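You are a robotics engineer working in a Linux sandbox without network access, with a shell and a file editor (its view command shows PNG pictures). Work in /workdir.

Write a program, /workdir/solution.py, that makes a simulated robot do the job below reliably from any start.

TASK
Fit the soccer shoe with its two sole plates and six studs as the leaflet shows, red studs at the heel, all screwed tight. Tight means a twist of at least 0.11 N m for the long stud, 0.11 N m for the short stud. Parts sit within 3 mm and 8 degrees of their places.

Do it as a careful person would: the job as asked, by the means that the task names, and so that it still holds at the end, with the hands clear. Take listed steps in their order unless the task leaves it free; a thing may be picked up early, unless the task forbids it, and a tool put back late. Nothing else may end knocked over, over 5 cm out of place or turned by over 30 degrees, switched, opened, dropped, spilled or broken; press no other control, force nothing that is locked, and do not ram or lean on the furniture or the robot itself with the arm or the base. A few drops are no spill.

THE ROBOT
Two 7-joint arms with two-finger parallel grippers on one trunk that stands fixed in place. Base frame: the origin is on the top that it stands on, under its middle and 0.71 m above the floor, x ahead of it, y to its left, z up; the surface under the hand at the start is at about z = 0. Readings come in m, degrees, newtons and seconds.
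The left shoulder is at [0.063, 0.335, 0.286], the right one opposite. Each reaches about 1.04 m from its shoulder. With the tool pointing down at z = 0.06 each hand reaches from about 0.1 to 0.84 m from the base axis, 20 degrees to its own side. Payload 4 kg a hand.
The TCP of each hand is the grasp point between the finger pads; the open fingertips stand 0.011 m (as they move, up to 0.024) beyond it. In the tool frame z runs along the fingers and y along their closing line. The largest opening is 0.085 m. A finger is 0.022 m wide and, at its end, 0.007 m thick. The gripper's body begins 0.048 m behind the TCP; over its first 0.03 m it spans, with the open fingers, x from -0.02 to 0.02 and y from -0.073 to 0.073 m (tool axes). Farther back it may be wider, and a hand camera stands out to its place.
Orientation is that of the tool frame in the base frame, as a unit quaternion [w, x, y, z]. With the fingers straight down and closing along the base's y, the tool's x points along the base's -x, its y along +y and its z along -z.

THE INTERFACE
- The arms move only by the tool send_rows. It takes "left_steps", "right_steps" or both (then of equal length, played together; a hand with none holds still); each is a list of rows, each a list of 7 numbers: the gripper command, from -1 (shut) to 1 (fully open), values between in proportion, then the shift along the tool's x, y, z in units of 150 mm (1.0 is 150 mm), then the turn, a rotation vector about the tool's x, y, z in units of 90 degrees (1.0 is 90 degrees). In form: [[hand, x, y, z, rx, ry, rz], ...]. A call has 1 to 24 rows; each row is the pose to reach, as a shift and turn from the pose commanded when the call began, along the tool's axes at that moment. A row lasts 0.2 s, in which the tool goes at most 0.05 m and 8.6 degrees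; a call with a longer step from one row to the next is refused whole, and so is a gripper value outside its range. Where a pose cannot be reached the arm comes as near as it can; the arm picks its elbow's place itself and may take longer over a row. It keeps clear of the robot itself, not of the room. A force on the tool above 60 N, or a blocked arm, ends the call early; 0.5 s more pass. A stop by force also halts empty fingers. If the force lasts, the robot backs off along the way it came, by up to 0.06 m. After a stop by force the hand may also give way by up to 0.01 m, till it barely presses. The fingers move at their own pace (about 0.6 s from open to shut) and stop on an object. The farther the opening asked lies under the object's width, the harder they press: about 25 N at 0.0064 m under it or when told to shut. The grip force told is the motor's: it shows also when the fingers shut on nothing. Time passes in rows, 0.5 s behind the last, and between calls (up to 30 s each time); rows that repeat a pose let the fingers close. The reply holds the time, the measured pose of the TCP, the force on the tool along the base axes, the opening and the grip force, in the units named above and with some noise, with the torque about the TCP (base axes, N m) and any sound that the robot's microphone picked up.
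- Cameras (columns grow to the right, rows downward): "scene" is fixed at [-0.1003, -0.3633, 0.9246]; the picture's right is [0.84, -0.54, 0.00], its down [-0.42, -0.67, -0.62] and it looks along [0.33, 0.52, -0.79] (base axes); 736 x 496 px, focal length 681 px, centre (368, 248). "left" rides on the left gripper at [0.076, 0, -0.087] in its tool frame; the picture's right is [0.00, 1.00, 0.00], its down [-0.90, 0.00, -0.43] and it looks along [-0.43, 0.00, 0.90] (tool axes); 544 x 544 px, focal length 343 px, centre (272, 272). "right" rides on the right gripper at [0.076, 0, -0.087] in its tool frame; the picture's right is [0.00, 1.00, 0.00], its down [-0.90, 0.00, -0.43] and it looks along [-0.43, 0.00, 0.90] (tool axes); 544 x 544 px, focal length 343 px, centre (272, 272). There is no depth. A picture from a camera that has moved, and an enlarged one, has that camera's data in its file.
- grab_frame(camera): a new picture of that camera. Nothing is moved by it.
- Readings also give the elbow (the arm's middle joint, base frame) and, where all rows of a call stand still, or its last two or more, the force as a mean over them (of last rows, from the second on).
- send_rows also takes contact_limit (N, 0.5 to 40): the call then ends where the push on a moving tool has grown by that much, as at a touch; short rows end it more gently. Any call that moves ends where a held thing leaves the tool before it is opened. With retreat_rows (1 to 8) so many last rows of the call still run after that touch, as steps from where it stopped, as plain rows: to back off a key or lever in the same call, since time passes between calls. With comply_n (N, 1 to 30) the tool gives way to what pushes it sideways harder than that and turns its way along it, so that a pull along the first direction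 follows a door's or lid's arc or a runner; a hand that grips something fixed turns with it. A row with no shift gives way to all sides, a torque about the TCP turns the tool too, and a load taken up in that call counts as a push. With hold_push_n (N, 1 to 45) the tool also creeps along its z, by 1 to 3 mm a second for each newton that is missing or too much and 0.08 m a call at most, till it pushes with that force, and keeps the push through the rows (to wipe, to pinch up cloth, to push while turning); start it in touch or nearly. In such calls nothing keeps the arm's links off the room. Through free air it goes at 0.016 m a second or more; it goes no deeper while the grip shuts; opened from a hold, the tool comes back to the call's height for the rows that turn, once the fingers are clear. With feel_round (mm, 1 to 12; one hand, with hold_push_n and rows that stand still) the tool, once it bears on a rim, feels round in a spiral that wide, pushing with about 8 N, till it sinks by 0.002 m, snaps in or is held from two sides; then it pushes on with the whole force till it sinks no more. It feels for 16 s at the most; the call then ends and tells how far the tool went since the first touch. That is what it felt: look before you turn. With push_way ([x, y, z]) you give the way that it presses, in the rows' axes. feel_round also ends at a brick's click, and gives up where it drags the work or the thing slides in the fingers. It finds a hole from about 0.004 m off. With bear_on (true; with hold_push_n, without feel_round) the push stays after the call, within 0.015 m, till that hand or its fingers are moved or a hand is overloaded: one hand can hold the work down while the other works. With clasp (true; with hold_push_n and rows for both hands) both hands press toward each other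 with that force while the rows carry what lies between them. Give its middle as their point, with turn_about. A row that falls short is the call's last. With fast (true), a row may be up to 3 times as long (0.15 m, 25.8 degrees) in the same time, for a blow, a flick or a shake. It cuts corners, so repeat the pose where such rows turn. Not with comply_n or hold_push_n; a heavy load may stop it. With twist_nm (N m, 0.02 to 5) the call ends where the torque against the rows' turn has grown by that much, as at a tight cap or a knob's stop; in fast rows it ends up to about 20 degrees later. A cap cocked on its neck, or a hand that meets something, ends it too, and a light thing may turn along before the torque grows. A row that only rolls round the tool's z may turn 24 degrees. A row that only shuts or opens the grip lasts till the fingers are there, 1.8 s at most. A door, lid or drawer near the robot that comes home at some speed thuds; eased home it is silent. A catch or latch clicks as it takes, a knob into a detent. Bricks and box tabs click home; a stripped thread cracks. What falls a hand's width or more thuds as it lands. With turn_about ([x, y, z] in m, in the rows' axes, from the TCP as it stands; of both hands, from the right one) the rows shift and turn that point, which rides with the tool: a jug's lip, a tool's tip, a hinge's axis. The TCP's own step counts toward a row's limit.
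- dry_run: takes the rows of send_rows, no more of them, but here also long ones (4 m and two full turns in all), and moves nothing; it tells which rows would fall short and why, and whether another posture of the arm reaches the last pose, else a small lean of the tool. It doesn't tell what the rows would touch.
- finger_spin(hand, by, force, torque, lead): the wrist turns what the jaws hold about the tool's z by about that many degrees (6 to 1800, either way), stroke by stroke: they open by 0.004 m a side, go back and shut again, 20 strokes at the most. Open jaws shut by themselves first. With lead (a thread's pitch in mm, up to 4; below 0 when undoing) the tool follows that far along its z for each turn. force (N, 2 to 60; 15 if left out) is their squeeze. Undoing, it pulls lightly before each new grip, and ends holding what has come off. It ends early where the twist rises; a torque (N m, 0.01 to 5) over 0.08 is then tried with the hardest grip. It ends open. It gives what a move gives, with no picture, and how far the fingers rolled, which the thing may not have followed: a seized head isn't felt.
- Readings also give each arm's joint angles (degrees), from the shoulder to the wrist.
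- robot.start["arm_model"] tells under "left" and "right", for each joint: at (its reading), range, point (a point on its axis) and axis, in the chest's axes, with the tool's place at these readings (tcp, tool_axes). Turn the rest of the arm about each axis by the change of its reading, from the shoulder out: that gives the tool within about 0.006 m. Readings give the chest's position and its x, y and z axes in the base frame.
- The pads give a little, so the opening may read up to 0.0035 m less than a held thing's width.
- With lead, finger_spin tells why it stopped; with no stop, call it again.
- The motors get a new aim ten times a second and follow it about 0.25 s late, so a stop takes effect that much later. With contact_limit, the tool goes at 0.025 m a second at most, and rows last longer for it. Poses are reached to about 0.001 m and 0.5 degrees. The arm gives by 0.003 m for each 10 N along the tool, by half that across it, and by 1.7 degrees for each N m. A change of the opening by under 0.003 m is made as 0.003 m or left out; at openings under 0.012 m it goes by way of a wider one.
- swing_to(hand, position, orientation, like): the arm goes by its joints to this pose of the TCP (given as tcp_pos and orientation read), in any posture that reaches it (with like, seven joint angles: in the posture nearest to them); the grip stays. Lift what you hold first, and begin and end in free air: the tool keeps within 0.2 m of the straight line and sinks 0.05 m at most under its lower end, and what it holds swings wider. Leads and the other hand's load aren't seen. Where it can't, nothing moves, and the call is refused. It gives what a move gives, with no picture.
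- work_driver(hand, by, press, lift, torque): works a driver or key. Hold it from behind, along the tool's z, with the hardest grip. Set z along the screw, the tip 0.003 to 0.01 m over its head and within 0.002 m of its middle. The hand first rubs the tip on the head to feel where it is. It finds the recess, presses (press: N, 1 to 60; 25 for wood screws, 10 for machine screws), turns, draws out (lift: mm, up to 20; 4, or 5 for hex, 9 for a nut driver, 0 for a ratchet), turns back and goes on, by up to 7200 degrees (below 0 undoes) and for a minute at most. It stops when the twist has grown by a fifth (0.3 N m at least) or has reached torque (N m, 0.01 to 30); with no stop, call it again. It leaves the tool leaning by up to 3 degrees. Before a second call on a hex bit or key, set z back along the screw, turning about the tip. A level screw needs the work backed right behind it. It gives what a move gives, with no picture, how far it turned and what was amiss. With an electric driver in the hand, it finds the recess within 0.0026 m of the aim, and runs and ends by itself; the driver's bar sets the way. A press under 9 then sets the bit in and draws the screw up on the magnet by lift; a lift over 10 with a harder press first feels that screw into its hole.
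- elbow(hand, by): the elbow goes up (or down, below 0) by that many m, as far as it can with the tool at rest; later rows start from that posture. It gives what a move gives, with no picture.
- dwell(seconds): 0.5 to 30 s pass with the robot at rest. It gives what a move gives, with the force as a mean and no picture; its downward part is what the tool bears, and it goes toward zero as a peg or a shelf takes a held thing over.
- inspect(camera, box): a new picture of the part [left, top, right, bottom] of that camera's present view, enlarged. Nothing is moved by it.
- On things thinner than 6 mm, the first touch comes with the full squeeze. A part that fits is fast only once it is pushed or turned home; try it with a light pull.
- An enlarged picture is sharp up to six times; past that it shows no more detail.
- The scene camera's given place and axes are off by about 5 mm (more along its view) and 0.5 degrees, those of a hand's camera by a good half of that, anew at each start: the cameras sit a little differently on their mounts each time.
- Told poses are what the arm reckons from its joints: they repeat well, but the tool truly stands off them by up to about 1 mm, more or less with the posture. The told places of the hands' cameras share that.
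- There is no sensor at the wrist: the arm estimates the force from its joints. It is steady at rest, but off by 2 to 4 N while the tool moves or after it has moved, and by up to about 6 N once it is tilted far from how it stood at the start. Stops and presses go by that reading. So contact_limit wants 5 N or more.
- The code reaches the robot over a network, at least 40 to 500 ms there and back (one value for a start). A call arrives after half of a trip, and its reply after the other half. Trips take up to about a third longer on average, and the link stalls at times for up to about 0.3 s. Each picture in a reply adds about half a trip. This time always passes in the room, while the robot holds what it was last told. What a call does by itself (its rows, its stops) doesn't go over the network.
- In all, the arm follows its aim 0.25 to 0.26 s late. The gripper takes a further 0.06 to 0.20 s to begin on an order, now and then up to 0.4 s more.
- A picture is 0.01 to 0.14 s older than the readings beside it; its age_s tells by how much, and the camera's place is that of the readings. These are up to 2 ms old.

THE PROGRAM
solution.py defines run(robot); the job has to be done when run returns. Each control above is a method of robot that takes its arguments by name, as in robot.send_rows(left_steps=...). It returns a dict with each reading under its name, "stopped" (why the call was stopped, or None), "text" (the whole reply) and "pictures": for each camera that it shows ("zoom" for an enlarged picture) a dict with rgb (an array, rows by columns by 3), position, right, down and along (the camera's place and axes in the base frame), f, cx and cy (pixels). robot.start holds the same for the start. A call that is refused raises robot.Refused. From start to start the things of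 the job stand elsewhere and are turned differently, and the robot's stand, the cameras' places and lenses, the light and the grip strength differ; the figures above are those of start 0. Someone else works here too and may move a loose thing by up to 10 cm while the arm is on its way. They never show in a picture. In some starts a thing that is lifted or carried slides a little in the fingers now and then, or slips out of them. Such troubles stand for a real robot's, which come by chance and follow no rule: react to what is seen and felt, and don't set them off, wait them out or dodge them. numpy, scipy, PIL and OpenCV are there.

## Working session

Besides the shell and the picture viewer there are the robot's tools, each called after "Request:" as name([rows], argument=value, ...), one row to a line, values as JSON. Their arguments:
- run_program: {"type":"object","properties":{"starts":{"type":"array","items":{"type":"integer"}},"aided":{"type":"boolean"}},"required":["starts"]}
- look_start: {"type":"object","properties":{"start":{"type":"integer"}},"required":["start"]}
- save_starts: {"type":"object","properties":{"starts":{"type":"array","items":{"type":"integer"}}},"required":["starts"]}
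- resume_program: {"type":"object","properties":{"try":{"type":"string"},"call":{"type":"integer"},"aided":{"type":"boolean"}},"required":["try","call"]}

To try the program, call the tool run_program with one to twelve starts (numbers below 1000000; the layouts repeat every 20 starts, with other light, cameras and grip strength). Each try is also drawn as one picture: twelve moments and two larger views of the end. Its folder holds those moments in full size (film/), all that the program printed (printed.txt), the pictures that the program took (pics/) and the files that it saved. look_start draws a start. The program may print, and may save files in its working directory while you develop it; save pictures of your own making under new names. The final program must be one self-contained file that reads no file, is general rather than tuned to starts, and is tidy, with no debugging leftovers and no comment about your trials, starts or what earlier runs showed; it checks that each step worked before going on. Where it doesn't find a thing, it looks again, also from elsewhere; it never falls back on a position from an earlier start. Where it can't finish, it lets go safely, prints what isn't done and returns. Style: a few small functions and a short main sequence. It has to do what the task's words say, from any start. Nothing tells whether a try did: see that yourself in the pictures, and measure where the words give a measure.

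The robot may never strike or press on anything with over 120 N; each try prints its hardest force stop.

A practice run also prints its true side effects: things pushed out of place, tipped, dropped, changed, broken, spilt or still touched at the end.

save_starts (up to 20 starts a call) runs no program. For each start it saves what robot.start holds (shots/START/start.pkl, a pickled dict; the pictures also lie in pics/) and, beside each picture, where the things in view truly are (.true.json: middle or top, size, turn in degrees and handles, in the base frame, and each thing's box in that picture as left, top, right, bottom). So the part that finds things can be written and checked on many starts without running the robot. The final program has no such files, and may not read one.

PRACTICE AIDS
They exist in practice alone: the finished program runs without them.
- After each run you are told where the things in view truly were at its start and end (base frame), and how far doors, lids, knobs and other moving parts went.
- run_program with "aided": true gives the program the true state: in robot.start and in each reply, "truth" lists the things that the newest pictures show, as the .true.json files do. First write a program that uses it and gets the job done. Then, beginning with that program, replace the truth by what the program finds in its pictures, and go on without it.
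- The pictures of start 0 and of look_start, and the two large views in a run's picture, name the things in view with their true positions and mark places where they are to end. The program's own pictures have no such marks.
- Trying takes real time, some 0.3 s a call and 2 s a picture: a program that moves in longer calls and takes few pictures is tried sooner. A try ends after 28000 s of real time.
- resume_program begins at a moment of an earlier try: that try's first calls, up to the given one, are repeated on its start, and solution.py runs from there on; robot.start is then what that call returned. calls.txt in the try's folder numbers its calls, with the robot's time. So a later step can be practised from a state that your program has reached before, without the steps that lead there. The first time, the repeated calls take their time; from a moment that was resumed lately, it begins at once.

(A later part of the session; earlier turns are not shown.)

```bash
cd /workdir && cat src/i_studs.py src/z_main.py w/hooks.py w/dev.py
```

```text
# ---------------------------------------------------------------- the studs

FIRST_TURN = 256


def locate_stud(bench, stud):
    """The pose of a loose stud of this kind, first of all one on the sole; if no sign holds, the search goes on."""
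    for spot in (None, *bench.lookouts()):
        if spot is not None:
            survey(bench, spot)
        signs = [sign for sign in bench.loose if sign.part is stud]
        for sign in sorted(signs, key=lambda sign: (not bench.on_sole(sign.at), -sign.strength)):
            pictures = bench.two_views(sign.at, 0.045)
            bench.forget(sign.at, MM)
            pose = find_stud(stud, sign.at * [1, 1, 0] + Z * bench.ground(sign.at), pictures, bench.ground)
            if pose is not None:
                bench.note(Sign(3, stud, pose[:3, 3]))
                return pose
    raise Setback(f'no {stud.name} was found')


def stud_grasps(bench, pose):
    """Ways to take a stud across its waist, as deep as the ground allows: the merit and the tool's pose."""
    middle, axis, tilt = pose[:3, 3], pose[:3, 2], tilt_of(pose)
    if 8 < tilt < 172:
        yaws, leans = heading(axis) + np.array([0, 180]), range(-30, 31, 5)
    else:
        yaws, leans = range(0, 360, 15), range(-24, 25, 8)
    for yaw, lean, offset in itertools.product(yaws, leans, (0, -3.5, 3.5, -6.5, 6.5)):
        grasp = tool_pose(middle, yaw, lean) @ frame(X * offset * MM + Z * (5 * MM - fingertips(STUD_WIDTH)))
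        lift = max(2 * MM - headroom(grasp, STUD_WIDTH, bench.ground), 0) / np.cos(np.radians(lean))
        grasp = grasp @ frame(-Z * lift)
        room = bench.room(grasp, STUD_WIDTH + SPARE_OPENING, middle) if lift < 3.3 * MM else 0
        if room > MM:
            yield -max(14 - room / MM, 0) ** 2 / 16 - lift / MM - offset ** 2 / 7 - abs(lean) / 10, grasp


def first_turn(arm, post, held):
    """The tool's poses as it turns a held stud, seated upright on this post, through the wrist's range."""
    tool = tool_pose((0, 0, 0), arm.yaw_at(post) + FIRST_TURN / 2)
    tool = frame(turn=np.degrees(np.cross((tool @ held)[:3, 2], Z))) @ tool
    tool = frame(post + Z * (PLATE_THICKNESS + 5 * MM) - (tool @ held)[:3, 3]) @ tool
    return [turned(tool, post, -Z * angle) for angle in range(0, FIRST_TURN + 1, 8)]


def stud_plans(bench, stud, pose, post):
    """Ways to take the stud: those that lead straight to the post, and those that lead to a better footing."""
    for merit, grasp in stud_grasps(bench, pose):
        load = Load(stud, inverse(grasp) @ pose, STUD_WIDTH)
        slant, landing = 180 - tilt_of(load.held), max(merit for merit, _ in landings(load))
        for arm in bench.arms:
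            yield grasp_plan(bench, merit + landing, arm, pose[:3, 3], grasp, STUD_WIDTH)
            if slant < 6:
                turn = first_turn(arm, post, load.held)[::16]
                yield grasp_plan(bench, merit - slant / 2 + 100, arm, pose[:3, 3], grasp, STUD_WIDTH, *turn)


def aim_at_post(arm, post):
    """Hold the stud over the post and look at both; returns where the post really stands."""
    goal = raised(first_turn(arm, post, arm.load.held)[0], 32 * MM)
    arm.go(goal, goal)
    picture = check_load(arm, post)
    if tilt_of(arm.load.held) < 168:
        raise Setback(f'the {arm.load.part.name} has turned in the fingers')
    seen = search(POST_END, frame(post), [picture], 4 * MM, step=0.2 * MM)[0]
    seen = track(POST_END, seen, [picture], (1, 1, 0.01, 0.01, 0.01, 0.01), 0.6 * MM)
    return seen[:3, 3] if agreement(POST_END, seen, [picture]) > 0.6 else post


def stands_pull(arm):
    """Try the held stud with a light pull; if the thread holds it, let go."""
    low = arm.pose
    arm.move(raised(low, 6 * MM), contact_limit=12, step=MM)
    caught = arm.holding and (arm.pose - low)[2, 3] < 2.5 * MM
    if caught:
        arm.move(raised(arm.pose, -2 * MM))
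        let_go(arm)
    return caught


def catch_thread(bench, number):
    """Set the held stud on the post and give it a first turn, till it stands a light pull."""
    arm = bench.arm
    for miss in MISSES:
        arm.travel(raised(first_turn(arm, bench.post(number), arm.load.held)[0], 32 * MM))
        bench.shift_shoe(aim_at_post(arm, bench.post(number)) - bench.post(number))
        post = bench.post(number) + miss
        start = first_turn(arm, post, arm.load.held)[0]
        arm.go(raised(start, 10 * MM), raised(start, 10 * MM))
        arm.move(raised(start, 2 * MM), contact_limit=6, step=1.5 * MM)
        arm.move(*(turned(arm.pose, post, -Z * angle) for angle in range(8, FIRST_TURN + 1, 8)), hold_push_n=5)
        if stands_pull(arm):
            return
    raise Setback(f'the {arm.load.part.name} did not catch the thread')


def start_stud(bench, stud, number):
    """Fetch a stud and start it on this post; one that lies or stands on its head is first set on its foot."""
    for _ in range(6):
        pose = locate_stud(bench, stud)
        plan = pick(bench, stud, pose, stud_plans(bench, stud, pose, bench.post(number)))
        if norm(pose[:3, 3] - bench.post(number) - Z * 13 * MM) < 8 * MM and stands_pull(plan.arm):
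            return
        if plan.then:
            return catch_thread(bench, number)
        put_down(bench)
    raise Setback(f'the {stud.name} did not come to stand')


def post_plans(bench, post):
    """Ways to bring an empty hand over a post."""
    for arm in bench.arms:
        turn = first_turn(arm, post, frame(Z * 0.02, X * 180))[::16]
        yield Plan(bench.ease(arm, *turn), arm, raised(turn[1], HOVER), STUD_WIDTH + SPARE_OPENING)


def stud_gap(bench, stud, number):
    """Look at a started stud from above; returns how far it stands off the plate."""
    arm, seat = bench.arm, frame(bench.post(number) + Z * (PLATE_THICKNESS + 5 * MM))
    arm.go(raised(arm.pose, max(seat[2, 3] + 45 * MM - arm.pose[2, 3], 0)))
    view = tool_pose(seat[:3, 3] + Z * 45 * MM, yaw_of(arm.pose))
    arm.go(view, view)
    picture = arm.look(seat[:3, 3], stud.radius + 14 * MM)
    seen = search(stud, raised(seat, 2 * MM), [picture], 10 * MM)[0]
    for reach in (MM, 0.6 * MM):
        seen = track(stud, seen, [picture], (2, 2, 2, 1, 1, 0.01), reach)
    if agreement(stud, seen, [picture]) < 0.65:
        bench.started.discard(number)
        raise Setback(f'the {stud.name} is not on its post')
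    if norm((seen - seat)[:2, 3]) > 1.5 * MM:
        bench.shift_shoe((seen - seat)[:3, 3])
    return (seen - seat)[2, 3]


def tighten(bench, stud, number):
    """Screw a started stud down until it has stood the full twist twice in a row.

    The twist asked for is well over the 0.11 N m of the task; it is eased a little where the pads slip.
    """
    arm, rolled, stops = bench.arm, 0, 0
    grasp = bench.post(number) + Z * (PLATE_THICKNESS + 3 * MM + fingertips(STUD_WIDTH))
    arm.set_opening(STUD_WIDTH + SPARE_OPENING)
    while stops < 2:
        arm.go(tool_pose(grasp, yaw_of(arm.pose)), contact_limit=8)
        arm.spin(by=max(min(2300 - rolled, 1100), 200), torque=0.17 if rolled < 2700 else 0.14, lead=0.1)
        rolled += arm.reply['fingers rolled']
        stops = stops + 1 if arm.reply['stopped'] else 0
        if rolled > 3800 or (stops and 'twist' not in arm.reply['stopped']):
            raise Setback(f'the {stud.name} did not get tight')
        grasp[:2] = arm.pose[:2, 3]


def fit_stud(bench, stud, number):
    if number not in bench.started:
        start_stud(bench, stud, number)
        bench.started.add(number)
    else:
        bench.follow(post_plans(bench, bench.post(number)), f'place over post {number + 1}')
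    stud_gap(bench, stud, number)
    tighten(bench, stud, number)
    if stud_gap(bench, stud, number) > 2.5 * MM:
        raise Setback(f'the {stud.name} does not sit on the plate')


# ---------------------------------------------------------------- the job

def check_sole(bench):
    """Look the sole over: a stud may have dropped on it, or the shoe may have been moved."""
    if FOREFOOT_PLATE in bench.fitted:
        survey(bench, bench.sole)
    elif bench.board is not None:
        seen = find_shoe(next(bench.watch(bench.sole, [-12], 0.32)).look())
        if len(bench.shoe_by_arm) < 2 or (seen is not None and not alike(seen, bench.shoe, 8 * MM, 3)):
            locate_shoe(bench)


def stand_back(bench):
    free_hand(bench)
    bench.arm.park()


def attempt(bench, action, *arguments):
    """Do a step, beginning it anew after each setback; returns whether it worked."""
    for arm in bench.arms:
        arm.barred.clear()
    for setbacks in range(8):
        try:
            if setbacks:
                free_hand(bench)
                check_sole(bench)
            action(bench, *arguments)
            return True
        except (Setback, bench.arm.robot.Refused) as setback:
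            print(f'Setback: {setback}')
    return False


def run(robot):
    bench = Bench(robot)
    steps = [('finding the shoe', locate_shoe), ('looking over the bench', locate_board),
             *((f'fitting the {plate.name}', fit_plate, plate) for plate in (HEEL_PLATE, FOREFOOT_PLATE)),
             *((f'screwing a {stud.name} on post {number + 1}', fit_stud, stud, number)
               for number, stud in enumerate([RED_STUD] * 2 + [GREY_STUD] * 4))]
    while steps and attempt(bench, *steps[0][1:]):
        del steps[0]
    attempt(bench, stand_back)
    print('Not done: ' + ', '.join(step[0] for step in steps) if steps else 'The shoe is fitted.')

# ---- development hooks
import sys as _sys
def _who(depth=2):
    f=_sys._getframe(depth)
    while f.f_code.co_name in ('move','go','send','<listcomp>','<genexpr>','<lambda>','set_opening','wrapped'): f=f.f_back
    return f
def _wrap(name,after,owner=None):
    old=getattr(owner,name) if owner else globals()[name]
    def wrapped(*a,**k):
        r=old(*a,**k)
        after(r,_who(),*a,**k)
        return r
    setattr(owner,name,wrapped) if owner else globals().__setitem__(name,wrapped)
def _short(arm,tag):
    r=arm.reply; s=arm.side
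    extra=[l[:90] for l in r['text'].split('\n') if l and not l.startswith(('left_','right_','chest','clock','left joints','right joints','stopped'))]
    log(f"[{r['clock']}] {tag} {s[0]} p={(np.array(r[s+'_tcp_pos'])*1000).round(1)} F={r[s+'_ft_force']} w={r[s+'_gripper_width']*1000:.1f} q7={r[s+'_joint angles'][6]} {(r['stopped'] or '')[:110]} {extra or ''}")
def _after_send(r,f,arm,poses,**k):
    if k or r or f.f_code.co_name in ('catch_thread','stands_pull'): _short(arm,f.f_code.co_name)
_wrap('send',_after_send,Arm)
def _after_swing(r,f,arm,goal):
    if arm.reply['stopped']: _short(arm,'swing')
_wrap('swing',_after_swing,Arm)
_wrap('look',lambda r,f,arm,*a,**k: keep(f.f_code.co_name,arm,r,load=arm.load and (arm.load.part.name,arm.load.held.copy())),Arm)
def _pose(p): return f'{(p[:3,3]*1000).round(1)} tilt {tilt_of(p):.0f}'
def _after_agreement(r,f,part,pose,pictures,*a):
    n=f.f_code.co_name
    if n in ('find_shoe','find_plate'): return
    L=f.f_locals; ref={'pick':'pose','check_load':'expected','lay_plate':'seat','stud_gap':'seat'}.get(n)
    extra=''
    if ref: extra=f'd={((pose-L[ref])[:3,3]*1000).round(1)} turn={turn_of(inverse(L[ref])@pose).round(1)}'
    if n=='check_load': extra+=f' {"SLID" if pose is L["slid"] else ""} ev {evidence(part,pose,pictures):.0f}/{evidence(part,L["slid"],pictures):.0f} held {((inverse(L["tool"])@pose)[:3,3]*1000).round(1)}'
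    if n=='aim_at_post': extra=f'd={((pose[:3,3]-L["post"])*1000).round(1)}'
    if LOG: LOG[-1].setdefault('fit',(getattr(part,'name','post'),pose))
    log(f'{n} {getattr(part,"name","post")} ag={r:.2f} {_pose(pose)} {extra}')
_wrap('agreement',_after_agreement)
def _truth_near(pose,word):
    T=[t for t in (TAPE.truth or []) if word in t['name']]
    t=min(T,key=lambda t:norm(t['centre']-pose[:3,3]),default=None)
    return t and (t['name'],t['centre'],t.get('tilt'))
_wrap('locate_stud',lambda r,f,*a: log('LOCATED',a[1].name,_pose(r),_truth_near(r,' stud')))
_wrap('locate_plate',lambda r,f,*a: log('LOCATED',a[1].name,_pose(r),_truth_near(r,' plate')))
def _after_follow(r,f,bench,plans,purpose):
    if 'view' in purpose: return
    tool=r.pose
    log('plan',purpose,f'{r.merit:.1f}',r.arm.side,bool(r.then),(tool[:3,3]*1000).round(1),f'yaw {heading(tool[:3,1])-90:.0f} lean {np.degrees(np.arcsin(np.cross(tool[:3,1],tool[:3,2])[2]*-1)):.0f}')
_wrap('follow',_after_follow,Bench)
_wrap('survey',lambda r,f,bench,spot: log('survey',spot.round(2),[(s.part.name[0],round(float(s.strength),1),*(s.at*1000).round().astype(int).tolist()) for s in bench.loose]))
def _after_attempt(r,f,bench,action,*a): log(f"==== [{bench.arm.reply['clock']}]",action.__name__,[getattr(x,'name',getattr(x,'side',x)) for x in a],r); dump(); _sys.stdout.flush()
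_wrap('attempt',_after_attempt)
_run=run
def run(robot):
    try: _run(Tape(robot,*SOURCE))
    finally: dump()
SOURCE=()

_print=print
def print(*a):
    line=' '.join(str(x) for x in a)
    with open('log.txt','a') as f: f.write(line+'\n')
    if not line.startswith('#'): _print(f'#{TAPE.n if TAPE else 0}',line)

import pickle, time
np.set_printoptions(precision=4,suppress=True,linewidth=200)
LOG=[]
def dump(): pickle.dump(LOG,open('log.pkl','wb'))
def true(robot,name): return [t for t in robot.start['truth'] if t['name']==name]
def _pack(reply):
    r=dict(reply)
    if 'pictures' in r: r['pictures']={k:dict(v,rgb=cv2.imencode('.png',np.ascontiguousarray(v['rgb']),[cv2.IMWRITE_PNG_COMPRESSION,1])[1]) for k,v in r['pictures'].items()}
    return r
def _unpack(reply):
    r=dict(reply)
    if 'pictures' in r: r['pictures']={k:dict(v,rgb=cv2.imdecode(v['rgb'],-1)) for k,v in r['pictures'].items()}
    return r
def read_tape(source):
    out=[]
    with open(f'/workdir/runs/{source}/tape.pkl','rb') as f:
        while True:
            try: out.append(pickle.load(f))
            except EOFError: return out
class Tape:
    """Records the calls; replays the first ones of an earlier try."""
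    def __init__(self,robot,source=None,upto=0,write=True):
        self.robot=robot; self.Refused=getattr(robot,'Refused',KeyError); self.n=0; self.upto=upto if source else 0
        self.old=read_tape(source) if source else [('start',{},_pack(robot.start))]
        self.out=open('tape.pkl','wb') if write else open('/dev/null','wb')
        pickle.dump(self.old[0],self.out); self.start=_unpack(self.old.pop(0)[2]); self.truth=self.start.get('truth')
        global TAPE; TAPE=self
    @property
    def live(self): return self.n>=self.upto
    def __getattr__(self,name):
        def call(**kw):
            if not self.live:
                entry=self.old.pop(0)
                if entry[0]!=name: raise RuntimeError(f'tape: call {self.n+1} was {entry[0]}, now {name}')
                reply=entry[2] if isinstance(entry[2],str) else _unpack(entry[2])
            else:
                try: reply=getattr(self.robot,name)(**kw); entry=(name,kw,_pack(reply))
                except self.Refused as e: reply=str(e); entry=(name,kw,reply)
            pickle.dump(entry,self.out); self.out.flush()
            if isinstance(reply,str): log('REFUSED',name,reply); raise self.Refused(reply)
            self.n+=1; self.truth=reply.get('truth') or self.truth
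            if name=='dry_run' and 'fall short' in reply['text']: log('DRY',reply['text'][:400])
            if name=='finger_spin': s=kw['hand']; log(f"[{reply['clock']}] spin",(np.array(reply[s+'_tcp_pos'])*1000).round(1),reply[s+'_ft_force'],reply.get('fingers rolled'),reply.get('strokes'),reply['stopped'],reply.get('sound',''))
            return reply
        return call
TAPE=None
def log(*a):
    if TAPE is None or TAPE.live or VERBOSE: print(f'#{TAPE.n if TAPE else 0}',*[round(float(x),3) if isinstance(x,(float,np.floating)) else x for x in a])
VERBOSE=False
def brief(arm,tag=''):
    r=arm.reply; s=arm.side
    extra=[l for l in r['text'].split('\n') if l and not l.startswith(('left_','right_','chest','clock','left joints','right joints','stopped'))]
    log(f"[{r['clock']}] {tag} {s} p={r[s+'_tcp_pos']} F={r[s+'_ft_force']} T={r[s+'_wrist_torque']} w={r[s+'_gripper_width']} g={r[s+'_gripper_force']} stop={r['stopped']} {extra or ''}")
def keep(tag,arm,pic,**kw):
    pic.call=TAPE.n; LOG.append(dict(tag=tag,side=arm.side,call=TAPE.n,pose=arm.pose,corr=arm.correction.copy(),**kw)); return pic
def skip(bench):
    """Fast-forward the tape to its live end."""
    while not TAPE.live:
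        entry=TAPE.old.pop(0); pickle.dump(entry,TAPE.out)
        if not isinstance(entry[2],str):
            TAPE.n+=1
            if 'left_tcp_pos' in entry[2]:
                for arm in bench.arms:
                    arm.reply=entry[2]
                    if arm.side+'_steps' in entry[1] and entry[0]=='send_rows': arm.grip=entry[1][arm.side+'_steps'][-1][0]
```

```bash
cd /workdir && cat src/c_vision.py src/c_wfind.py src/c_xstud.py
```

```text
# ---------------------------------------------------------------- pictures

BENCH = (0.0, 0.55, -0.5, 0.55)


class Picture:
    """A picture with its camera; correction is the true camera in the frame of the told one."""

    def __init__(self, data, correction):
        self.rgb = np.asarray(data['rgb'], np.float32)
        self.told = np.eye(4)
        self.told[:3] = np.column_stack([data[key] for key in ('right', 'down', 'along', 'position')])
        self.focal, self.centre = float(data['f']), np.array([data['cx'], data['cy']], float) - 0.5
        self.camera = self.told @ correction
        self.fields = {}

    @property
    def eye(self):
        return self.camera[:3, 3]

    def shifted(self, by):
        """The same picture, as if its camera had stood a little to the side."""
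        other = copy.copy(self)
        other.camera = frame(by) @ self.camera
        return other

    def project(self, points, camera=None):
        seen = apply(inverse(self.camera if camera is None else camera), points)
        return seen[..., :2] / np.maximum(seen[..., 2:], 1e-3) * self.focal + self.centre

    def on_level(self, pixels, height):
        """Where the rays through these pixels meet the level at this height."""
        flat = (np.asarray(pixels, float) - self.centre) / self.focal
        rays = flat @ self.camera[:3, :2].T + self.camera[:3, 2]
        return self.eye + rays * (height - self.eye[2]) / rays[..., 2:]

    def level_map(self, image, height, step):
        """An image of this picture laid flat on the bench at this height: the map and its points."""
        grid = np.mgrid[BENCH[0]:BENCH[1]:step, BENCH[2]:BENCH[3]:step, height:height + 1]
        points = np.moveaxis(grid[..., 0], 0, -1)
        pixels = self.project(points).astype(np.float32)
        return cv2.remap(image, pixels, None, cv2.INTER_LINEAR, borderValue=0), points

    def pixel_size(self, point):
        return apply(inverse(self.camera), point)[2] / self.focal

    def orangeness(self):
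        soft = cv2.GaussianBlur(self.rgb, (0, 0), 0.8) + 6
        return np.log(soft[..., 0] / soft[..., 1])

    def edges(self, orange=False):
        """Edges as complex numbers: the strength 0 to 1 whatever the light, the angle doubled."""
        if orange not in self.fields:
            layers = self.orangeness()[..., None] if orange else np.log(self.rgb + 12)
            layers = cv2.GaussianBlur(layers, (0, 0), 1.0).reshape(layers.shape)
            down, across = np.gradient(layers, axis=(0, 1))
            energy = (across ** 2 + down ** 2).sum(2)
            level = energy + cv2.GaussianBlur(energy, (0, 0), 3) + 4 * np.median(energy) + 1e-7
            self.fields[orange] = (((across + 1j * down) ** 2).sum(2) / level).astype(np.complex64)
        return self.fields[orange]

    def drawn(self, part, pose):
        """The part's outline in this picture: its points, their pixels and their unit normals."""
        points, tangents = part.outline(apply(inverse(pose), self.eye))
        pixels = self.project(apply(pose, points))
        step = self.project(apply(pose, points + tangents * 1e-4)) - pixels
        normals = step[:, ::-1] * [-1, 1] / (norm(step)[:, None] + 1e-12)
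        return points, pixels, normals

    def support(self, part, pixels, normals):
        """How well an edge with these normals runs through these pixels, from -1 to 1."""
        field = self.edges(isinstance(part, Plate))
        found = map_coordinates(field, np.moveaxis(pixels[..., ::-1], -1, 0), order=1)
        return (found * (normals[..., 0] - 1j * normals[..., 1]) ** 2).real

    def scores(self, part, pose, places, blur):
        """The outline's support summed up, for the part moved to each of these nearby places."""
        _, pixels, normals = self.drawn(part, pose)
        shifts = self.project(places) - self.project(pose[:3, 3])
        reach = int(np.abs(shifts).max()) + 2
        field = np.pad(self.edges(isinstance(part, Plate)), reach)
        total = np.zeros((2 * reach + 1, 2 * reach + 1), np.complex64)
        weights = ((normals[:, 0] - 1j * normals[:, 1]) ** 2).astype(np.complex64)
        for (u, v), weight in zip(np.rint(pixels).astype(int), weights):
            if 0 <= u < self.rgb.shape[1] and 0 <= v < self.rgb.shape[0]:
                total += weight * field[v:v + 2 * reach + 1, u:u + 2 * reach + 1]
        total = cv2.GaussianBlur(np.ascontiguousarray(total.real), (0, 0), blur / self.pixel_size(pose[:3, 3]))
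        return map_coordinates(total, np.moveaxis(shifts[..., ::-1] + reach, -1, 0), order=1)


def edge_matches(picture, part, pose, reach):
    """For each outline point the best edge within reach: point, edge pixel, normal and strength."""
    points, pixels, normals = picture.drawn(part, pose)
    span = max(reach / picture.pixel_size(apply(pose, points.mean(0))), 1.5)
    steps = np.linspace(-span, span, 2 * int(2 * span) + 1)
    line = pixels[:, None] + steps[:, None] * normals[:, None]
    support = picture.support(part, line, normals[:, None])
    best = np.clip((support * (1 - 0.4 * (steps / span) ** 2)).argmax(1), 1, len(steps) - 2)
    before, at, after = (support[np.arange(len(best)), best + k] for k in (-1, 0, 1))
    between = np.clip((before - after) / (2 * np.minimum(before - 2 * at + after, -1e-6)), -1, 1)
    offsets = steps[best] + between * (steps[1] - steps[0])
    good = at > 0.25
    return points[good], (pixels + offsets[:, None] * normals)[good], normals[good], at[good]


def track(part, pose, pictures, slack, reach=1.5 * MM, pivot=None):
    """Pull a part's pose onto the edges; slack is its play along (mm) and about its own or the pivot's axes."""
    start, values = pose, np.zeros(6)
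    pivot = pose if pivot is None else pivot

    def placed(values):
        return pivot @ frame(values[:3] * slack[:3] * MM, values[3:] * slack[3:]) @ inverse(pivot) @ start

    def misfit(values, matches, scale):
        now, errors = placed(values), [values]
        for picture, (points, pixels, normals, strength) in zip(pictures, matches):
            off = ((picture.project(apply(now, points)) - pixels) * normals).sum(1)
            off *= picture.pixel_size(start[:3, 3]) / scale
            errors.append(strength * np.sign(off) * np.sqrt(np.log1p(off ** 2)))
        return np.concatenate(errors)

    for share in (1, 0.7, 0.45, 0.3):
        matches = [edge_matches(picture, part, pose, reach * share) for picture in pictures]
        values = least_squares(misfit, values, args=(matches, max(reach * share / 3, 0.15 * MM)), max_nfev=8).x
        pose = placed(values)
    return pose


def search(part, pose, pictures, radius, axes=(X, Y), step=0.4 * MM):
    """The part shifted along these axes to where its outline has most support, and that support."""
    steps = np.arange(-radius, radius + step / 2, step)
    places = pose[:3, 3] + np.array(list(itertools.product(steps, repeat=len(axes)))) @ np.array(axes)
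    scores = sum(picture.scores(part, pose, places, step) for picture in pictures)
    return frame(places[scores.argmax()] - pose[:3, 3]) @ pose, scores.max()


def agreement(part, pose, pictures, reach=0.3 * MM):
    """The share of the part's outline that lies on edges in the pictures."""
    found = sum(len(edge_matches(picture, part, pose, reach)[0]) for picture in pictures)
    return found / sum(len(picture.drawn(part, pose)[0]) for picture in pictures)


def evidence(part, pose, pictures):
    """How much speaks for this pose: the edges on its outline, less the outline that has none."""
    return sum(edge_matches(picture, part, pose, 0.3 * MM)[3].sum() - 0.2 * len(picture.drawn(part, pose)[0])
               for picture in pictures)


def reconcile(part, pose, pictures, radius, slack):
    """Fit a part to pictures from several postures; each camera is shifted until it agrees on the place."""
    views = [picture.shifted((pose - search(part, pose, [picture], radius)[0])[:3, 3]) for picture in pictures]
    for reach in (part.radius / 10, 0.8 * MM):
        pose = track(part, pose, views, slack, reach)
        views = [view.shifted((pose - track(part, pose, [view], (0.5, 0.5, 0.5, 0.01, 0.01, 0.01), reach))[:3, 3])
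                 for view in views]
    return pose, views


def settle(part, pose, pictures, views, ground):
    """The reconciled pose, moved to where the lines of sight meet and set on the ground if that is near."""
    sights = [pose[:3, 3] - view.eye for view in views]
    across = [np.eye(3) - np.outer(sight, sight) / (sight @ sight) for sight in sights]
    at = np.linalg.solve(sum(across), sum(way @ picture.eye for way, picture in zip(across, pictures)))
    gap = part.lowest(pose) + at[2] - pose[2, 3] - ground(at)
    if abs(gap) < 4.5 * MM:
        at -= sum(sights) * gap / sum(sights)[2]
    return frame(at - pose[:3, 3]) @ pose

# ---------------------------------------------------------------- finding the parts

def bright_spots(picture):
    """Places at the posts' height where the picture shows something small and bright on dark."""
    grey = np.log(picture.rgb.mean(2) + 12)
    flat, points = picture.level_map(grey, SOLE_TOP + 5 * MM, MM)
    around = cv2.medianBlur(np.uint8(flat * 40), 21) / 40
    excess = cv2.GaussianBlur(flat - around, (0, 0), 2)
    rough = cv2.filter2D(np.abs(flat - around), -1, ring_kernel(8, 11))
    strength = excess - 2 * rough
    peaks = np.argwhere((strength == maximum_filter(strength, 11)) & (strength > 0.08))
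    peaks = peaks[np.argsort(-strength[tuple(peaks.T)])[:40]]
    return points[tuple(peaks.T)]


def ring_kernel(inner, outer):
    distance = np.hypot(*np.mgrid[-int(outer):int(outer) + 1, -int(outer):int(outer) + 1])
    kernel = (distance >= inner) & (distance <= outer)
    return kernel / kernel.sum()


def find_shoe(picture):
    """The shoe's pose from the pattern of its six posts, or None."""
    spots = bright_spots(picture) @ [1, 1j, 0]
    pattern = POST_PLACES @ [1, 1j, 0]
    best, pose = 2.5 * MM, None
    for (i, j), (a, b) in itertools.product(((0, 5), (1, 4)), itertools.permutations(spots, 2)):
        turn = (b - a) / (pattern[j] - pattern[i])
        if abs(abs(turn) - 1) < 0.07:
            origin = a - turn * pattern[i]
            misses = np.sort(np.abs((origin + turn * pattern)[:, None] - spots).min(1))
            miss = np.minimum(misses, 5 * MM)[2:].mean()
            if miss < best:
                best, pose = miss, frame([origin.real, origin.imag, SOLE_TOP], Z * np.angle(turn, deg=True))
    if pose is None:
        return None
    pose = track(ALL_POSTS, pose, [picture], (3, 3, 6, 0.5, 0.5, 2), 4 * MM)
    pose = track(ALL_POSTS, pose, [picture], (3, 3, 6, 0.5, 0.5, 2), 1.5 * MM)
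    return pose if agreement(ALL_POSTS, pose, [picture]) > 0.45 else None


def solve_camera(pictures, poses):
    """The camera's correction and the one shoe pose that explain the posts in all these views."""
    marks = POST_PLACES + Z * 5 * MM
    seen = [picture.project(apply(pose, marks)) for picture, pose in zip(pictures, poses)]

    def placed(values):
        return (frame(values[:3] * 4 * MM, values[3:6] * 0.3),
                frame([*(poses[0][:2, 3] + values[6:8] * 20 * MM), SOLE_TOP + values[8] * MM],
                      Z * (heading(poses[0][:3, 0]) + values[9] * 5)))

    def misfit(values):
        correction, shoe = placed(values)
        return np.concatenate([values] + [
            (picture.project(apply(shoe, marks), picture.told @ correction) - pixels).ravel()
            * picture.pixel_size(shoe[:3, 3]) / (0.3 * MM) for picture, pixels in zip(pictures, seen)])

    return placed(least_squares(misfit, np.zeros(10), loss='soft_l1').x)


def find_plate(plate, picture, height, wanted):
    """The pose of a plate that lies at about this height at a wanted place, or None."""
    flat, points = picture.level_map(picture.orangeness(), height + PLATE_THICKNESS, MM)
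    guesses = []
    for level in np.arange(0.25, 1.5, 0.08):
        contours, _ = cv2.findContours(np.uint8(flat > level), cv2.RETR_LIST, cv2.CHAIN_APPROX_SIMPLE)
        for contour in contours:
            (column, row), sides, angle = cv2.minAreaRect(contour)
            at = points[int(row), int(column)] - Z * PLATE_THICKNESS if min(sides) > 40 else None
            if (at is not None and np.abs(np.sort(sides)[::-1] * MM - plate.size).max() < 7 * MM and wanted(at)
                    and all(norm(at - known) > 3 * MM for known, _ in guesses)):
                guesses.append((at, -angle))
    fits = []
    for (at, angle), quarter, tilt in itertools.product(guesses, range(4), (0.1, 8)):
        pose = search(plate, frame(at, Z * (angle + 90 * quarter)), [picture], 4 * MM, step=0.8 * MM)[0]
        pose = track(plate, pose, [picture], (2, 2, 3, tilt, tilt, 3), 3 * MM)
        fits.append((agreement(plate, pose, [picture]) - tilt / 100, pose))
    share, pose = max(fits, key=lambda fit: fit[0], default=(0, None))
    return pose if share > 0.72 else None


def find_board(pictures, guess):
    """The pose of the work board, from a rough guess."""
    guesses = [search(BOARD, guess @ frame(turn=Z * turn), pictures, 0.06, step=2 * MM)
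               for turn in np.arange(-12, 12.1, 1.5)]
    pose = max(guesses, key=lambda guess: guess[1])[0]
    for reach in (8 * MM, 3 * MM):
        pose = track(BOARD, pose, pictures, (8, 8, 0.01, 0.001, 0.001, 1), reach)
    return pose


def roundness(picture, radius):
    """For each pixel, how well edges run all round it at this radius, as they do round a stud."""
    down, across = np.mgrid[-int(1.3 * radius):int(1.3 * radius) + 1, -int(1.3 * radius):int(1.3 * radius) + 1]
    out = (across + 1j * down + 1e-6) / radius
    band = np.exp(-((np.abs(out) - 0.95) / 0.3) ** 4) / radius / 2 / np.pi

    def gather(kernel):
        return fftconvolve(picture.edges(), kernel[::-1, ::-1], 'same')

    facing = np.abs(out) ** 2 / out ** 2
    halves = [gather(band * facing * (1 + np.cos(np.angle(out) - angle))).real for angle in np.arange(8) * np.pi / 4]
    return cv2.GaussianBlur(np.min(halves, 0) - 0.5 * np.abs(gather(band)), (0, 0), 1.5)


@dataclass(eq=False)
class Sign:
    """How strongly a loose part seems to be at a place."""
    strength: float
    part: object
    at: np.ndarray


def stud_signs(picture, point):
    """Signs of studs on the level of this point: a red spot, or a round one that shines."""
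    radius = STUD_WIDTH / 2 / picture.pixel_size(point)
    colour, grey = picture.orangeness(), np.log(picture.rgb.mean(2) + 12)
    disc, ring = ring_kernel(0, 0.7 * radius), ring_kernel(1.5 * radius, 2 * radius)
    red = cv2.filter2D(colour, -1, disc) - cv2.filter2D(colour, -1, ring)
    shine = np.sqrt(np.abs(cv2.filter2D(grey ** 2, -1, disc) - cv2.filter2D(grey, -1, disc) ** 2))
    metal = roundness(picture, radius) * np.minimum(shine / 0.12, 1) * (red < 0.3)
    for stud, strength in ((RED_STUD, 2 * red - 0.4), (GREY_STUD, metal)):
        for row, column in np.argwhere((strength == maximum_filter(strength, int(3 * radius))) & (strength > 0.25)):
            yield Sign(strength[row, column], stud, picture.on_level((column, row), point[2]))


def stud_guesses(stud, foot, pictures):
    """For each way to lie: its support, and its best pose near this foot point."""
    steps = np.arange(-16, 16.1, 0.5) * MM
    shifts = np.stack(np.meshgrid(steps, steps, [0], indexing='ij'), -1)[:, :, 0]
    for tilt in (0, 24, 48, 70, 90, 112, 140, 160, 180):
        for way in circle(max(1, round(18 * np.sin(np.radians(tilt))))):
            pose = frame(foot - Z * stud.lowest(frame(turn=way * tilt)), way * tilt)
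            scores = [picture.scores(stud, pose, pose[:3, 3] + shifts, 0.6 * MM) for picture in pictures]
            joint = sum(maximum_filter(score, 9) + 0.3 * score for score in scores)
            yield joint.max(), frame(shifts.reshape(-1, 3)[joint.argmax()]) @ pose


def find_stud(stud, foot, pictures, ground):
    """The pose of a stud that rests near this foot point, however it lies, or None."""
    guesses = sorted(stud_guesses(stud, foot, pictures), key=lambda guess: -guess[0])[:10]
    fits = [reconcile(stud, pose, pictures, 3 * MM, (1, 1, 1, 12, 12, 0.01)) for _, pose in guesses]
    pose, views = max(fits, key=lambda fit: evidence(stud, *fit))
    pixels = views[0].project(pose[:3, 3] + circle(24) * 4 * MM)
    red = np.median(map_coordinates(views[0].orangeness(), pixels.T[::-1], order=1)) > 0.5
    if agreement(stud, pose, views) > 0.72 and red == (stud is RED_STUD):
        return settle(stud, pose, pictures, views, ground)
    return None
```

Request:
run_program(starts=[1,7,8,12,15,3,4,6,9,14,16,18], aided=true)

```text
start 1: the program ran to its end; ended at 1861 s after 453 calls; force stops 0; side effects: none; picture: runs/020_start1/film.png
truly, at the start (base frame, m): heel plate middle [0.382, 0.327, 0.013], turned -170.0 degrees; clamped soccer shoe middle [0.342, 0.1, 0.086], turned -90.0 degrees; forefoot plate middle [0.337, -0.112, 0.013], turned -90.0 degrees; long stud middle [0.16, 0.215, 0.008], turned 96.0 degrees; long stud middle [0.141, 0.038, 0.01], turned 123.0 degrees; short stud middle [0.184, 0.286, 0.013], turned -134.0 degrees; short stud middle [0.17, 0.157, 0.01], turned 98.0 degrees; short stud middle [0.232, 0.07, 0.013], turned -90.0 degrees; short stud middle [0.178, -0.04, 0.013], turned -128.0 degrees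; stud leaflet middle [0.59, 0.361, 0.264], turned -94.0 degrees; front short carton flap middle [0.525, -0.171, 0.145], turned to -0.0 degrees (shut 0.0, open 160.0); left long carton flap middle [0.678, -0.097, 0.15], turned to 0.0 degrees (shut 0.0, open 160.0); packing tape middle [0.681, -0.163, 0.147], its own corners [[0.457, -0.138, 0.106], [0.461, -0.21, 0.106], [0.905, -0.189, 0.106], [0.901, -0.117, 0.106]], 90% lying open; Tempo Run packing slip middle [0.693, -0.163, 0.126], its own corners [[0.556, -0.274, 0.126], [0.835, -0.267, 0.127], [0.83, -0.051, 0.127], [0.551, -0.059, 0.126]], 100% lying open; shoe box lid middle [0.655, 0.346, 0.125], turned to -0.0 degrees (shut 0.0, open 165.0); right long carton flap middle [0.684, -0.23, 0.15], turned to 0.0 degrees (shut 0.0, open 160.0)
truly, at the end (base frame, m): heel plate middle [0.342, 0.197, 0.163], turned -90.0 degrees; clamped soccer shoe middle [0.342, 0.099, 0.086], turned -90.0 degrees; forefoot plate middle [0.343, 0.065, 0.163], turned -90.0 degrees; long stud middle [0.363, 0.211, 0.169], turned -60.0 degrees; long stud middle [0.323, 0.211, 0.169], turned -14.0 degrees; short stud middle [0.366, 0.095, 0.167], turned 15.0 degrees; short stud middle [0.311, 0.035, 0.167], turned 101.0 degrees; short stud middle [0.318, 0.095, 0.167], turned -148.0 degrees; short stud middle [0.373, 0.035, 0.167], turned -90.0 degrees; stud leaflet middle [0.59, 0.361, 0.264], turned -94.0 degrees; red t-shirt middle [0.224, 0.779, 0.04], its own corners (two of the hem, then the upper outer ends) [[0.305, 0.734, 0.006], [0.137, 0.709, 0.016], [0.16, 0.766, 0.005], [0.26, 0.779, 0.005]], the middle of its top edge [0.137, 0.839, 0.01], 19% lying open; shoe box lid middle [0.655, 0.346, 0.125], turned to -0.0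 degrees (shut 0.0, open 165.0)
truly, parts that move: front short carton flap turns from 0 (shut) to 160 (open) degrees: -0 at the start, -0 to -0 on the way, -0 at the end; left long carton flap turns from 0 (shut) to 160 (open) degrees: 0 at the start, 0 to 0 on the way, 0 at the end; shoe box lid turns from 0 (shut) to 165 (open) degrees: -0 at the start, -0 to -0 on the way, -0 at the end; right long carton flap turns from 0 (shut) to 160 (open) degrees: 0 at the start, 0 to 0 on the way, 0 at the end
#191 Setback: the red stud is no longer where it was
#451 The shoe is fitted.

start 7: the program ran to its end; ended at 2009 s after 447 calls; force stops 0; side effects: none; picture: runs/020_start7/film.png
truly, at the start (base frame, m): heel plate middle [0.337, 0.315, 0.013], turned -90.0 degrees; clamped soccer shoe middle [0.323, 0.1, 0.086], turned -94.0 degrees; forefoot plate middle [0.337, -0.112, 0.013], turned -90.0 degrees; long stud middle [0.161, 0.231, 0.01], turned 174.0 degrees; short stud middle [0.186, 0.278, 0.013], turned -150.0 degrees; short stud middle [0.185, 0.173, 0.013], turned -43.0 degrees; short stud middle [0.128, 0.007, 0.007], turned -86.0 degrees; short stud middle [0.159, -0.073, 0.007], turned 96.0 degrees; front short carton flap middle [0.525, -0.171, 0.145], turned to -0.0 degrees (shut 0.0, open 160.0); left long carton flap middle [0.678, -0.097, 0.15], turned to 0.0 degrees (shut 0.0, open 160.0); stud leaflet middle [0.559, 0.351, 0.264], turned -90.0 degrees; packing tape middle [0.681, -0.163, 0.147], its own corners [[0.457, -0.138, 0.106], [0.461, -0.21, 0.106], [0.905, -0.189, 0.106], [0.901, -0.117, 0.106]], 90% lying open; Tempo Run packing slip middle [0.693, -0.163, 0.126], its own corners [[0.556, -0.274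, 0.126], [0.835, -0.267, 0.127], [0.83, -0.051, 0.127], [0.551, -0.059, 0.126]], 100% lying open; right long carton flap middle [0.684, -0.23, 0.15], turned to 0.0 degrees (shut 0.0, open 160.0); shipping carton middle [0.681, -0.163, 0.074], turned -87.0 degrees
truly, at the end (base frame, m): heel plate middle [0.329, 0.198, 0.163], turned -94.0 degrees; clamped soccer shoe middle [0.323, 0.1, 0.086], turned -94.0 degrees; forefoot plate middle [0.321, 0.066, 0.163], turned -94.0 degrees; long stud middle [0.311, 0.213, 0.169], turned 5.0 degrees; long stud middle [0.351, 0.211, 0.169], turned 156.0 degrees; short stud middle [0.288, 0.039, 0.167], turned 18.0 degrees; short stud middle [0.35, 0.034, 0.167], turned 117.0 degrees; short stud middle [0.299, 0.098, 0.167], turned 129.0 degrees; short stud middle [0.347, 0.095, 0.167], turned 9.0 degrees; stud leaflet middle [0.559, 0.351, 0.264], turned -90.0 degrees; red t-shirt middle [0.224, 0.779, 0.04], its own corners (two of the hem, then the upper outer ends) [[0.305, 0.734, 0.006], [0.137, 0.709, 0.016], [0.16, 0.766, 0.005], [0.26, 0.779, 0.005]], the middle of its top edge [0.137, 0.839, 0.01], 19% lying open; shoe box lid middle [0.625, 0.34, 0.125], turned to -0.0 degrees (shut 0.0, open 165.0)
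truly, parts that move: front short carton flap turns from 0 (shut) to 160 (open) degrees: -0 at the start, -0 to -0 on the way, -0 at the end; left long carton flap turns from 0 (shut) to 160 (open) degrees: 0 at the start, 0 to 0 on the way, 0 at the end; right long carton flap turns from 0 (shut) to 160 (open) degrees: 0 at the start, 0 to 0 on the way, 0 at the end; shoe box lid turns from 0 (shut) to 165 (open) degrees: -0 at the start, -0 to -0 on the way, -0 at the end
#120 Setback: the red stud is no longer where it was
#447 The shoe is fitted.

start 8: the program ran to its end; ended at 353 s after 205 calls; force stops 0; side effects: none; picture: runs/020_start8/film.png
truly, at the start (base frame, m): heel plate middle [0.382, 0.232, 0.013], turned 110.0 degrees; clamped soccer shoe middle [0.342, 0.0, 0.086], turned -90.0 degrees; forefoot plate middle [0.337, -0.212, 0.013], turned -90.0 degrees; long stud middle [0.247, 0.077, 0.016], turned 76.0 degrees; long stud middle [0.154, -0.017, 0.008], turned 85.0 degrees; short stud middle [0.21, 0.142, 0.013], turned -78.0 degrees; short stud middle [0.195, 0.02, 0.013], turned 124.0 degrees; short stud middle [0.23, -0.067, 0.013], turned 22.0 degrees; short stud middle [0.202, -0.182, 0.013], turned 140.0 degrees; front short carton flap middle [0.525, -0.271, 0.145], turned to -0.0 degrees (shut 0.0, open 160.0); stud leaflet middle [0.591, 0.247, 0.264], turned -90.0 degrees; left long carton flap middle [0.678, -0.197, 0.15], turned to 0.0 degrees (shut 0.0, open 160.0); packing tape middle [0.681, -0.263, 0.147], its own corners [[0.457, -0.238, 0.106], [0.461, -0.31, 0.106], [0.905, -0.289, 0.106], [0.901, -0.217, 0.106]], 90% lying open; right long carton flap middle [0.684, -0.33, 0.15], turned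 to 0.0 degrees (shut 0.0, open 160.0); Tempo Run packing slip middle [0.693, -0.263, 0.126], its own corners [[0.556, -0.374, 0.126], [0.835, -0.367, 0.127], [0.83, -0.151, 0.127], [0.551, -0.159, 0.126]], 100% lying open; shipping carton middle [0.681, -0.263, 0.074], turned -87.0 degrees
truly, at the end (base frame, m): heel plate middle [0.296, 0.135, 0.018], turned 22.0 degrees; clamped soccer shoe middle [0.342, 0.0, 0.086], turned -90.0 degrees; forefoot plate middle [0.337, -0.212, 0.013], turned -90.0 degrees; long stud middle [0.247, 0.077, 0.016], turned 76.0 degrees; long stud middle [0.154, -0.017, 0.008], turned 85.0 degrees; short stud middle [0.21, 0.142, 0.013], turned -78.0 degrees; short stud middle [0.195, 0.02, 0.013], turned 124.0 degrees; short stud middle [0.23, -0.067, 0.013], turned 22.0 degrees; short stud middle [0.202, -0.182, 0.013], turned 140.0 degrees; red t-shirt middle [0.224, 0.679, 0.04], its own corners (two of the hem, then the upper outer ends) [[0.305, 0.634, 0.006], [0.137, 0.609, 0.016], [0.16, 0.666, 0.005], [0.26, 0.679, 0.005]], the middle of its top edge [0.137, 0.739, 0.01], 19% lying open; stud leaflet middle [0.591, 0.247, 0.264], turned -90.0 degrees
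truly, parts that move: front short carton flap turns from 0 (shut) to 160 (open) degrees: -0 at the start, -0 to -0 on the way, -0 at the end; left long carton flap turns from 0 (shut) to 160 (open) degrees: 0 at the start, 0 to 0 on the way, 0 at the end; right long carton flap turns from 0 (shut) to 160 (open) degrees: 0 at the start, 0 to 0 on the way, 0 at the end; shoe box lid turns from 0 (shut) to 165 (open) degrees: -0 at the start, -0 to -0 on the way, -0 at the end
#58 Setback: the heel plate slipped out of the fingers
#83 Setback: there is no grip on the heel plate within reach
#107 Setback: there is no grip on the heel plate within reach
#119 Setback: there is no grip on the heel plate within reach
#143 Setback: there is no grip on the heel plate within reach
#155 Setback: there is no grip on the heel plate within reach
#179 Setback: there is no grip on the heel plate within reach
#203 Setback: there is no grip on the heel plate within reach
#205 Not done: fitting the heel plate, fitting the forefoot plate, screwing a red stud on post 1, screwing a red stud on post 2, screwing a grey stud on post 3, screwing a grey stud on post 4, screwing a grey stud on post 5, screwing a grey stud on post 6

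start 12: the program ran to its end; ended at 2045 s after 521 calls; force stops 0; side effects: none; picture: runs/020_start12/film.png
truly, at the start (base frame, m): heel plate middle [0.272, 0.315, 0.013], turned 150.0 degrees; clamped soccer shoe middle [0.292, 0.1, 0.086], turned -90.0 degrees; forefoot plate middle [0.287, -0.112, 0.013], turned -90.0 degrees; long stud middle [0.165, 0.205, 0.016], turned 86.0 degrees; long stud middle [0.106, 0.018, 0.008], turned -94.0 degrees; short stud middle [0.182, 0.25, 0.013], turned -90.0 degrees; short stud middle [0.116, 0.142, 0.007], turned 101.0 degrees; short stud middle [0.157, 0.094, 0.013], turned -155.0 degrees; short stud middle [0.135, -0.035, 0.013], turned -26.0 degrees; front short carton flap middle [0.475, -0.171, 0.145], turned to -0.0 degrees (shut 0.0, open 160.0); stud leaflet middle [0.561, 0.351, 0.264], turned -94.0 degrees; left long carton flap middle [0.628, -0.097, 0.15], turned to 0.0 degrees (shut 0.0, open 160.0); packing tape middle [0.631, -0.163, 0.147], its own corners [[0.407, -0.138, 0.106], [0.411, -0.21, 0.106], [0.855, -0.189, 0.106], [0.851, -0.117, 0.106]], 90% lying open; Tempo Run packing slip middle [0.643, -0.163, 0.126], its own corners [[0.506, -0.274, 0.126], [0.785, -0.267, 0.127], [0.78, -0.051, 0.127], [0.501, -0.059, 0.126]], 100% lying open; right long carton flap middle [0.634, -0.23, 0.15], turned to 0.0 degrees (shut 0.0, open 160.0); cream work board middle [0.252, 0.1, 0.003], turned -90.0 degrees
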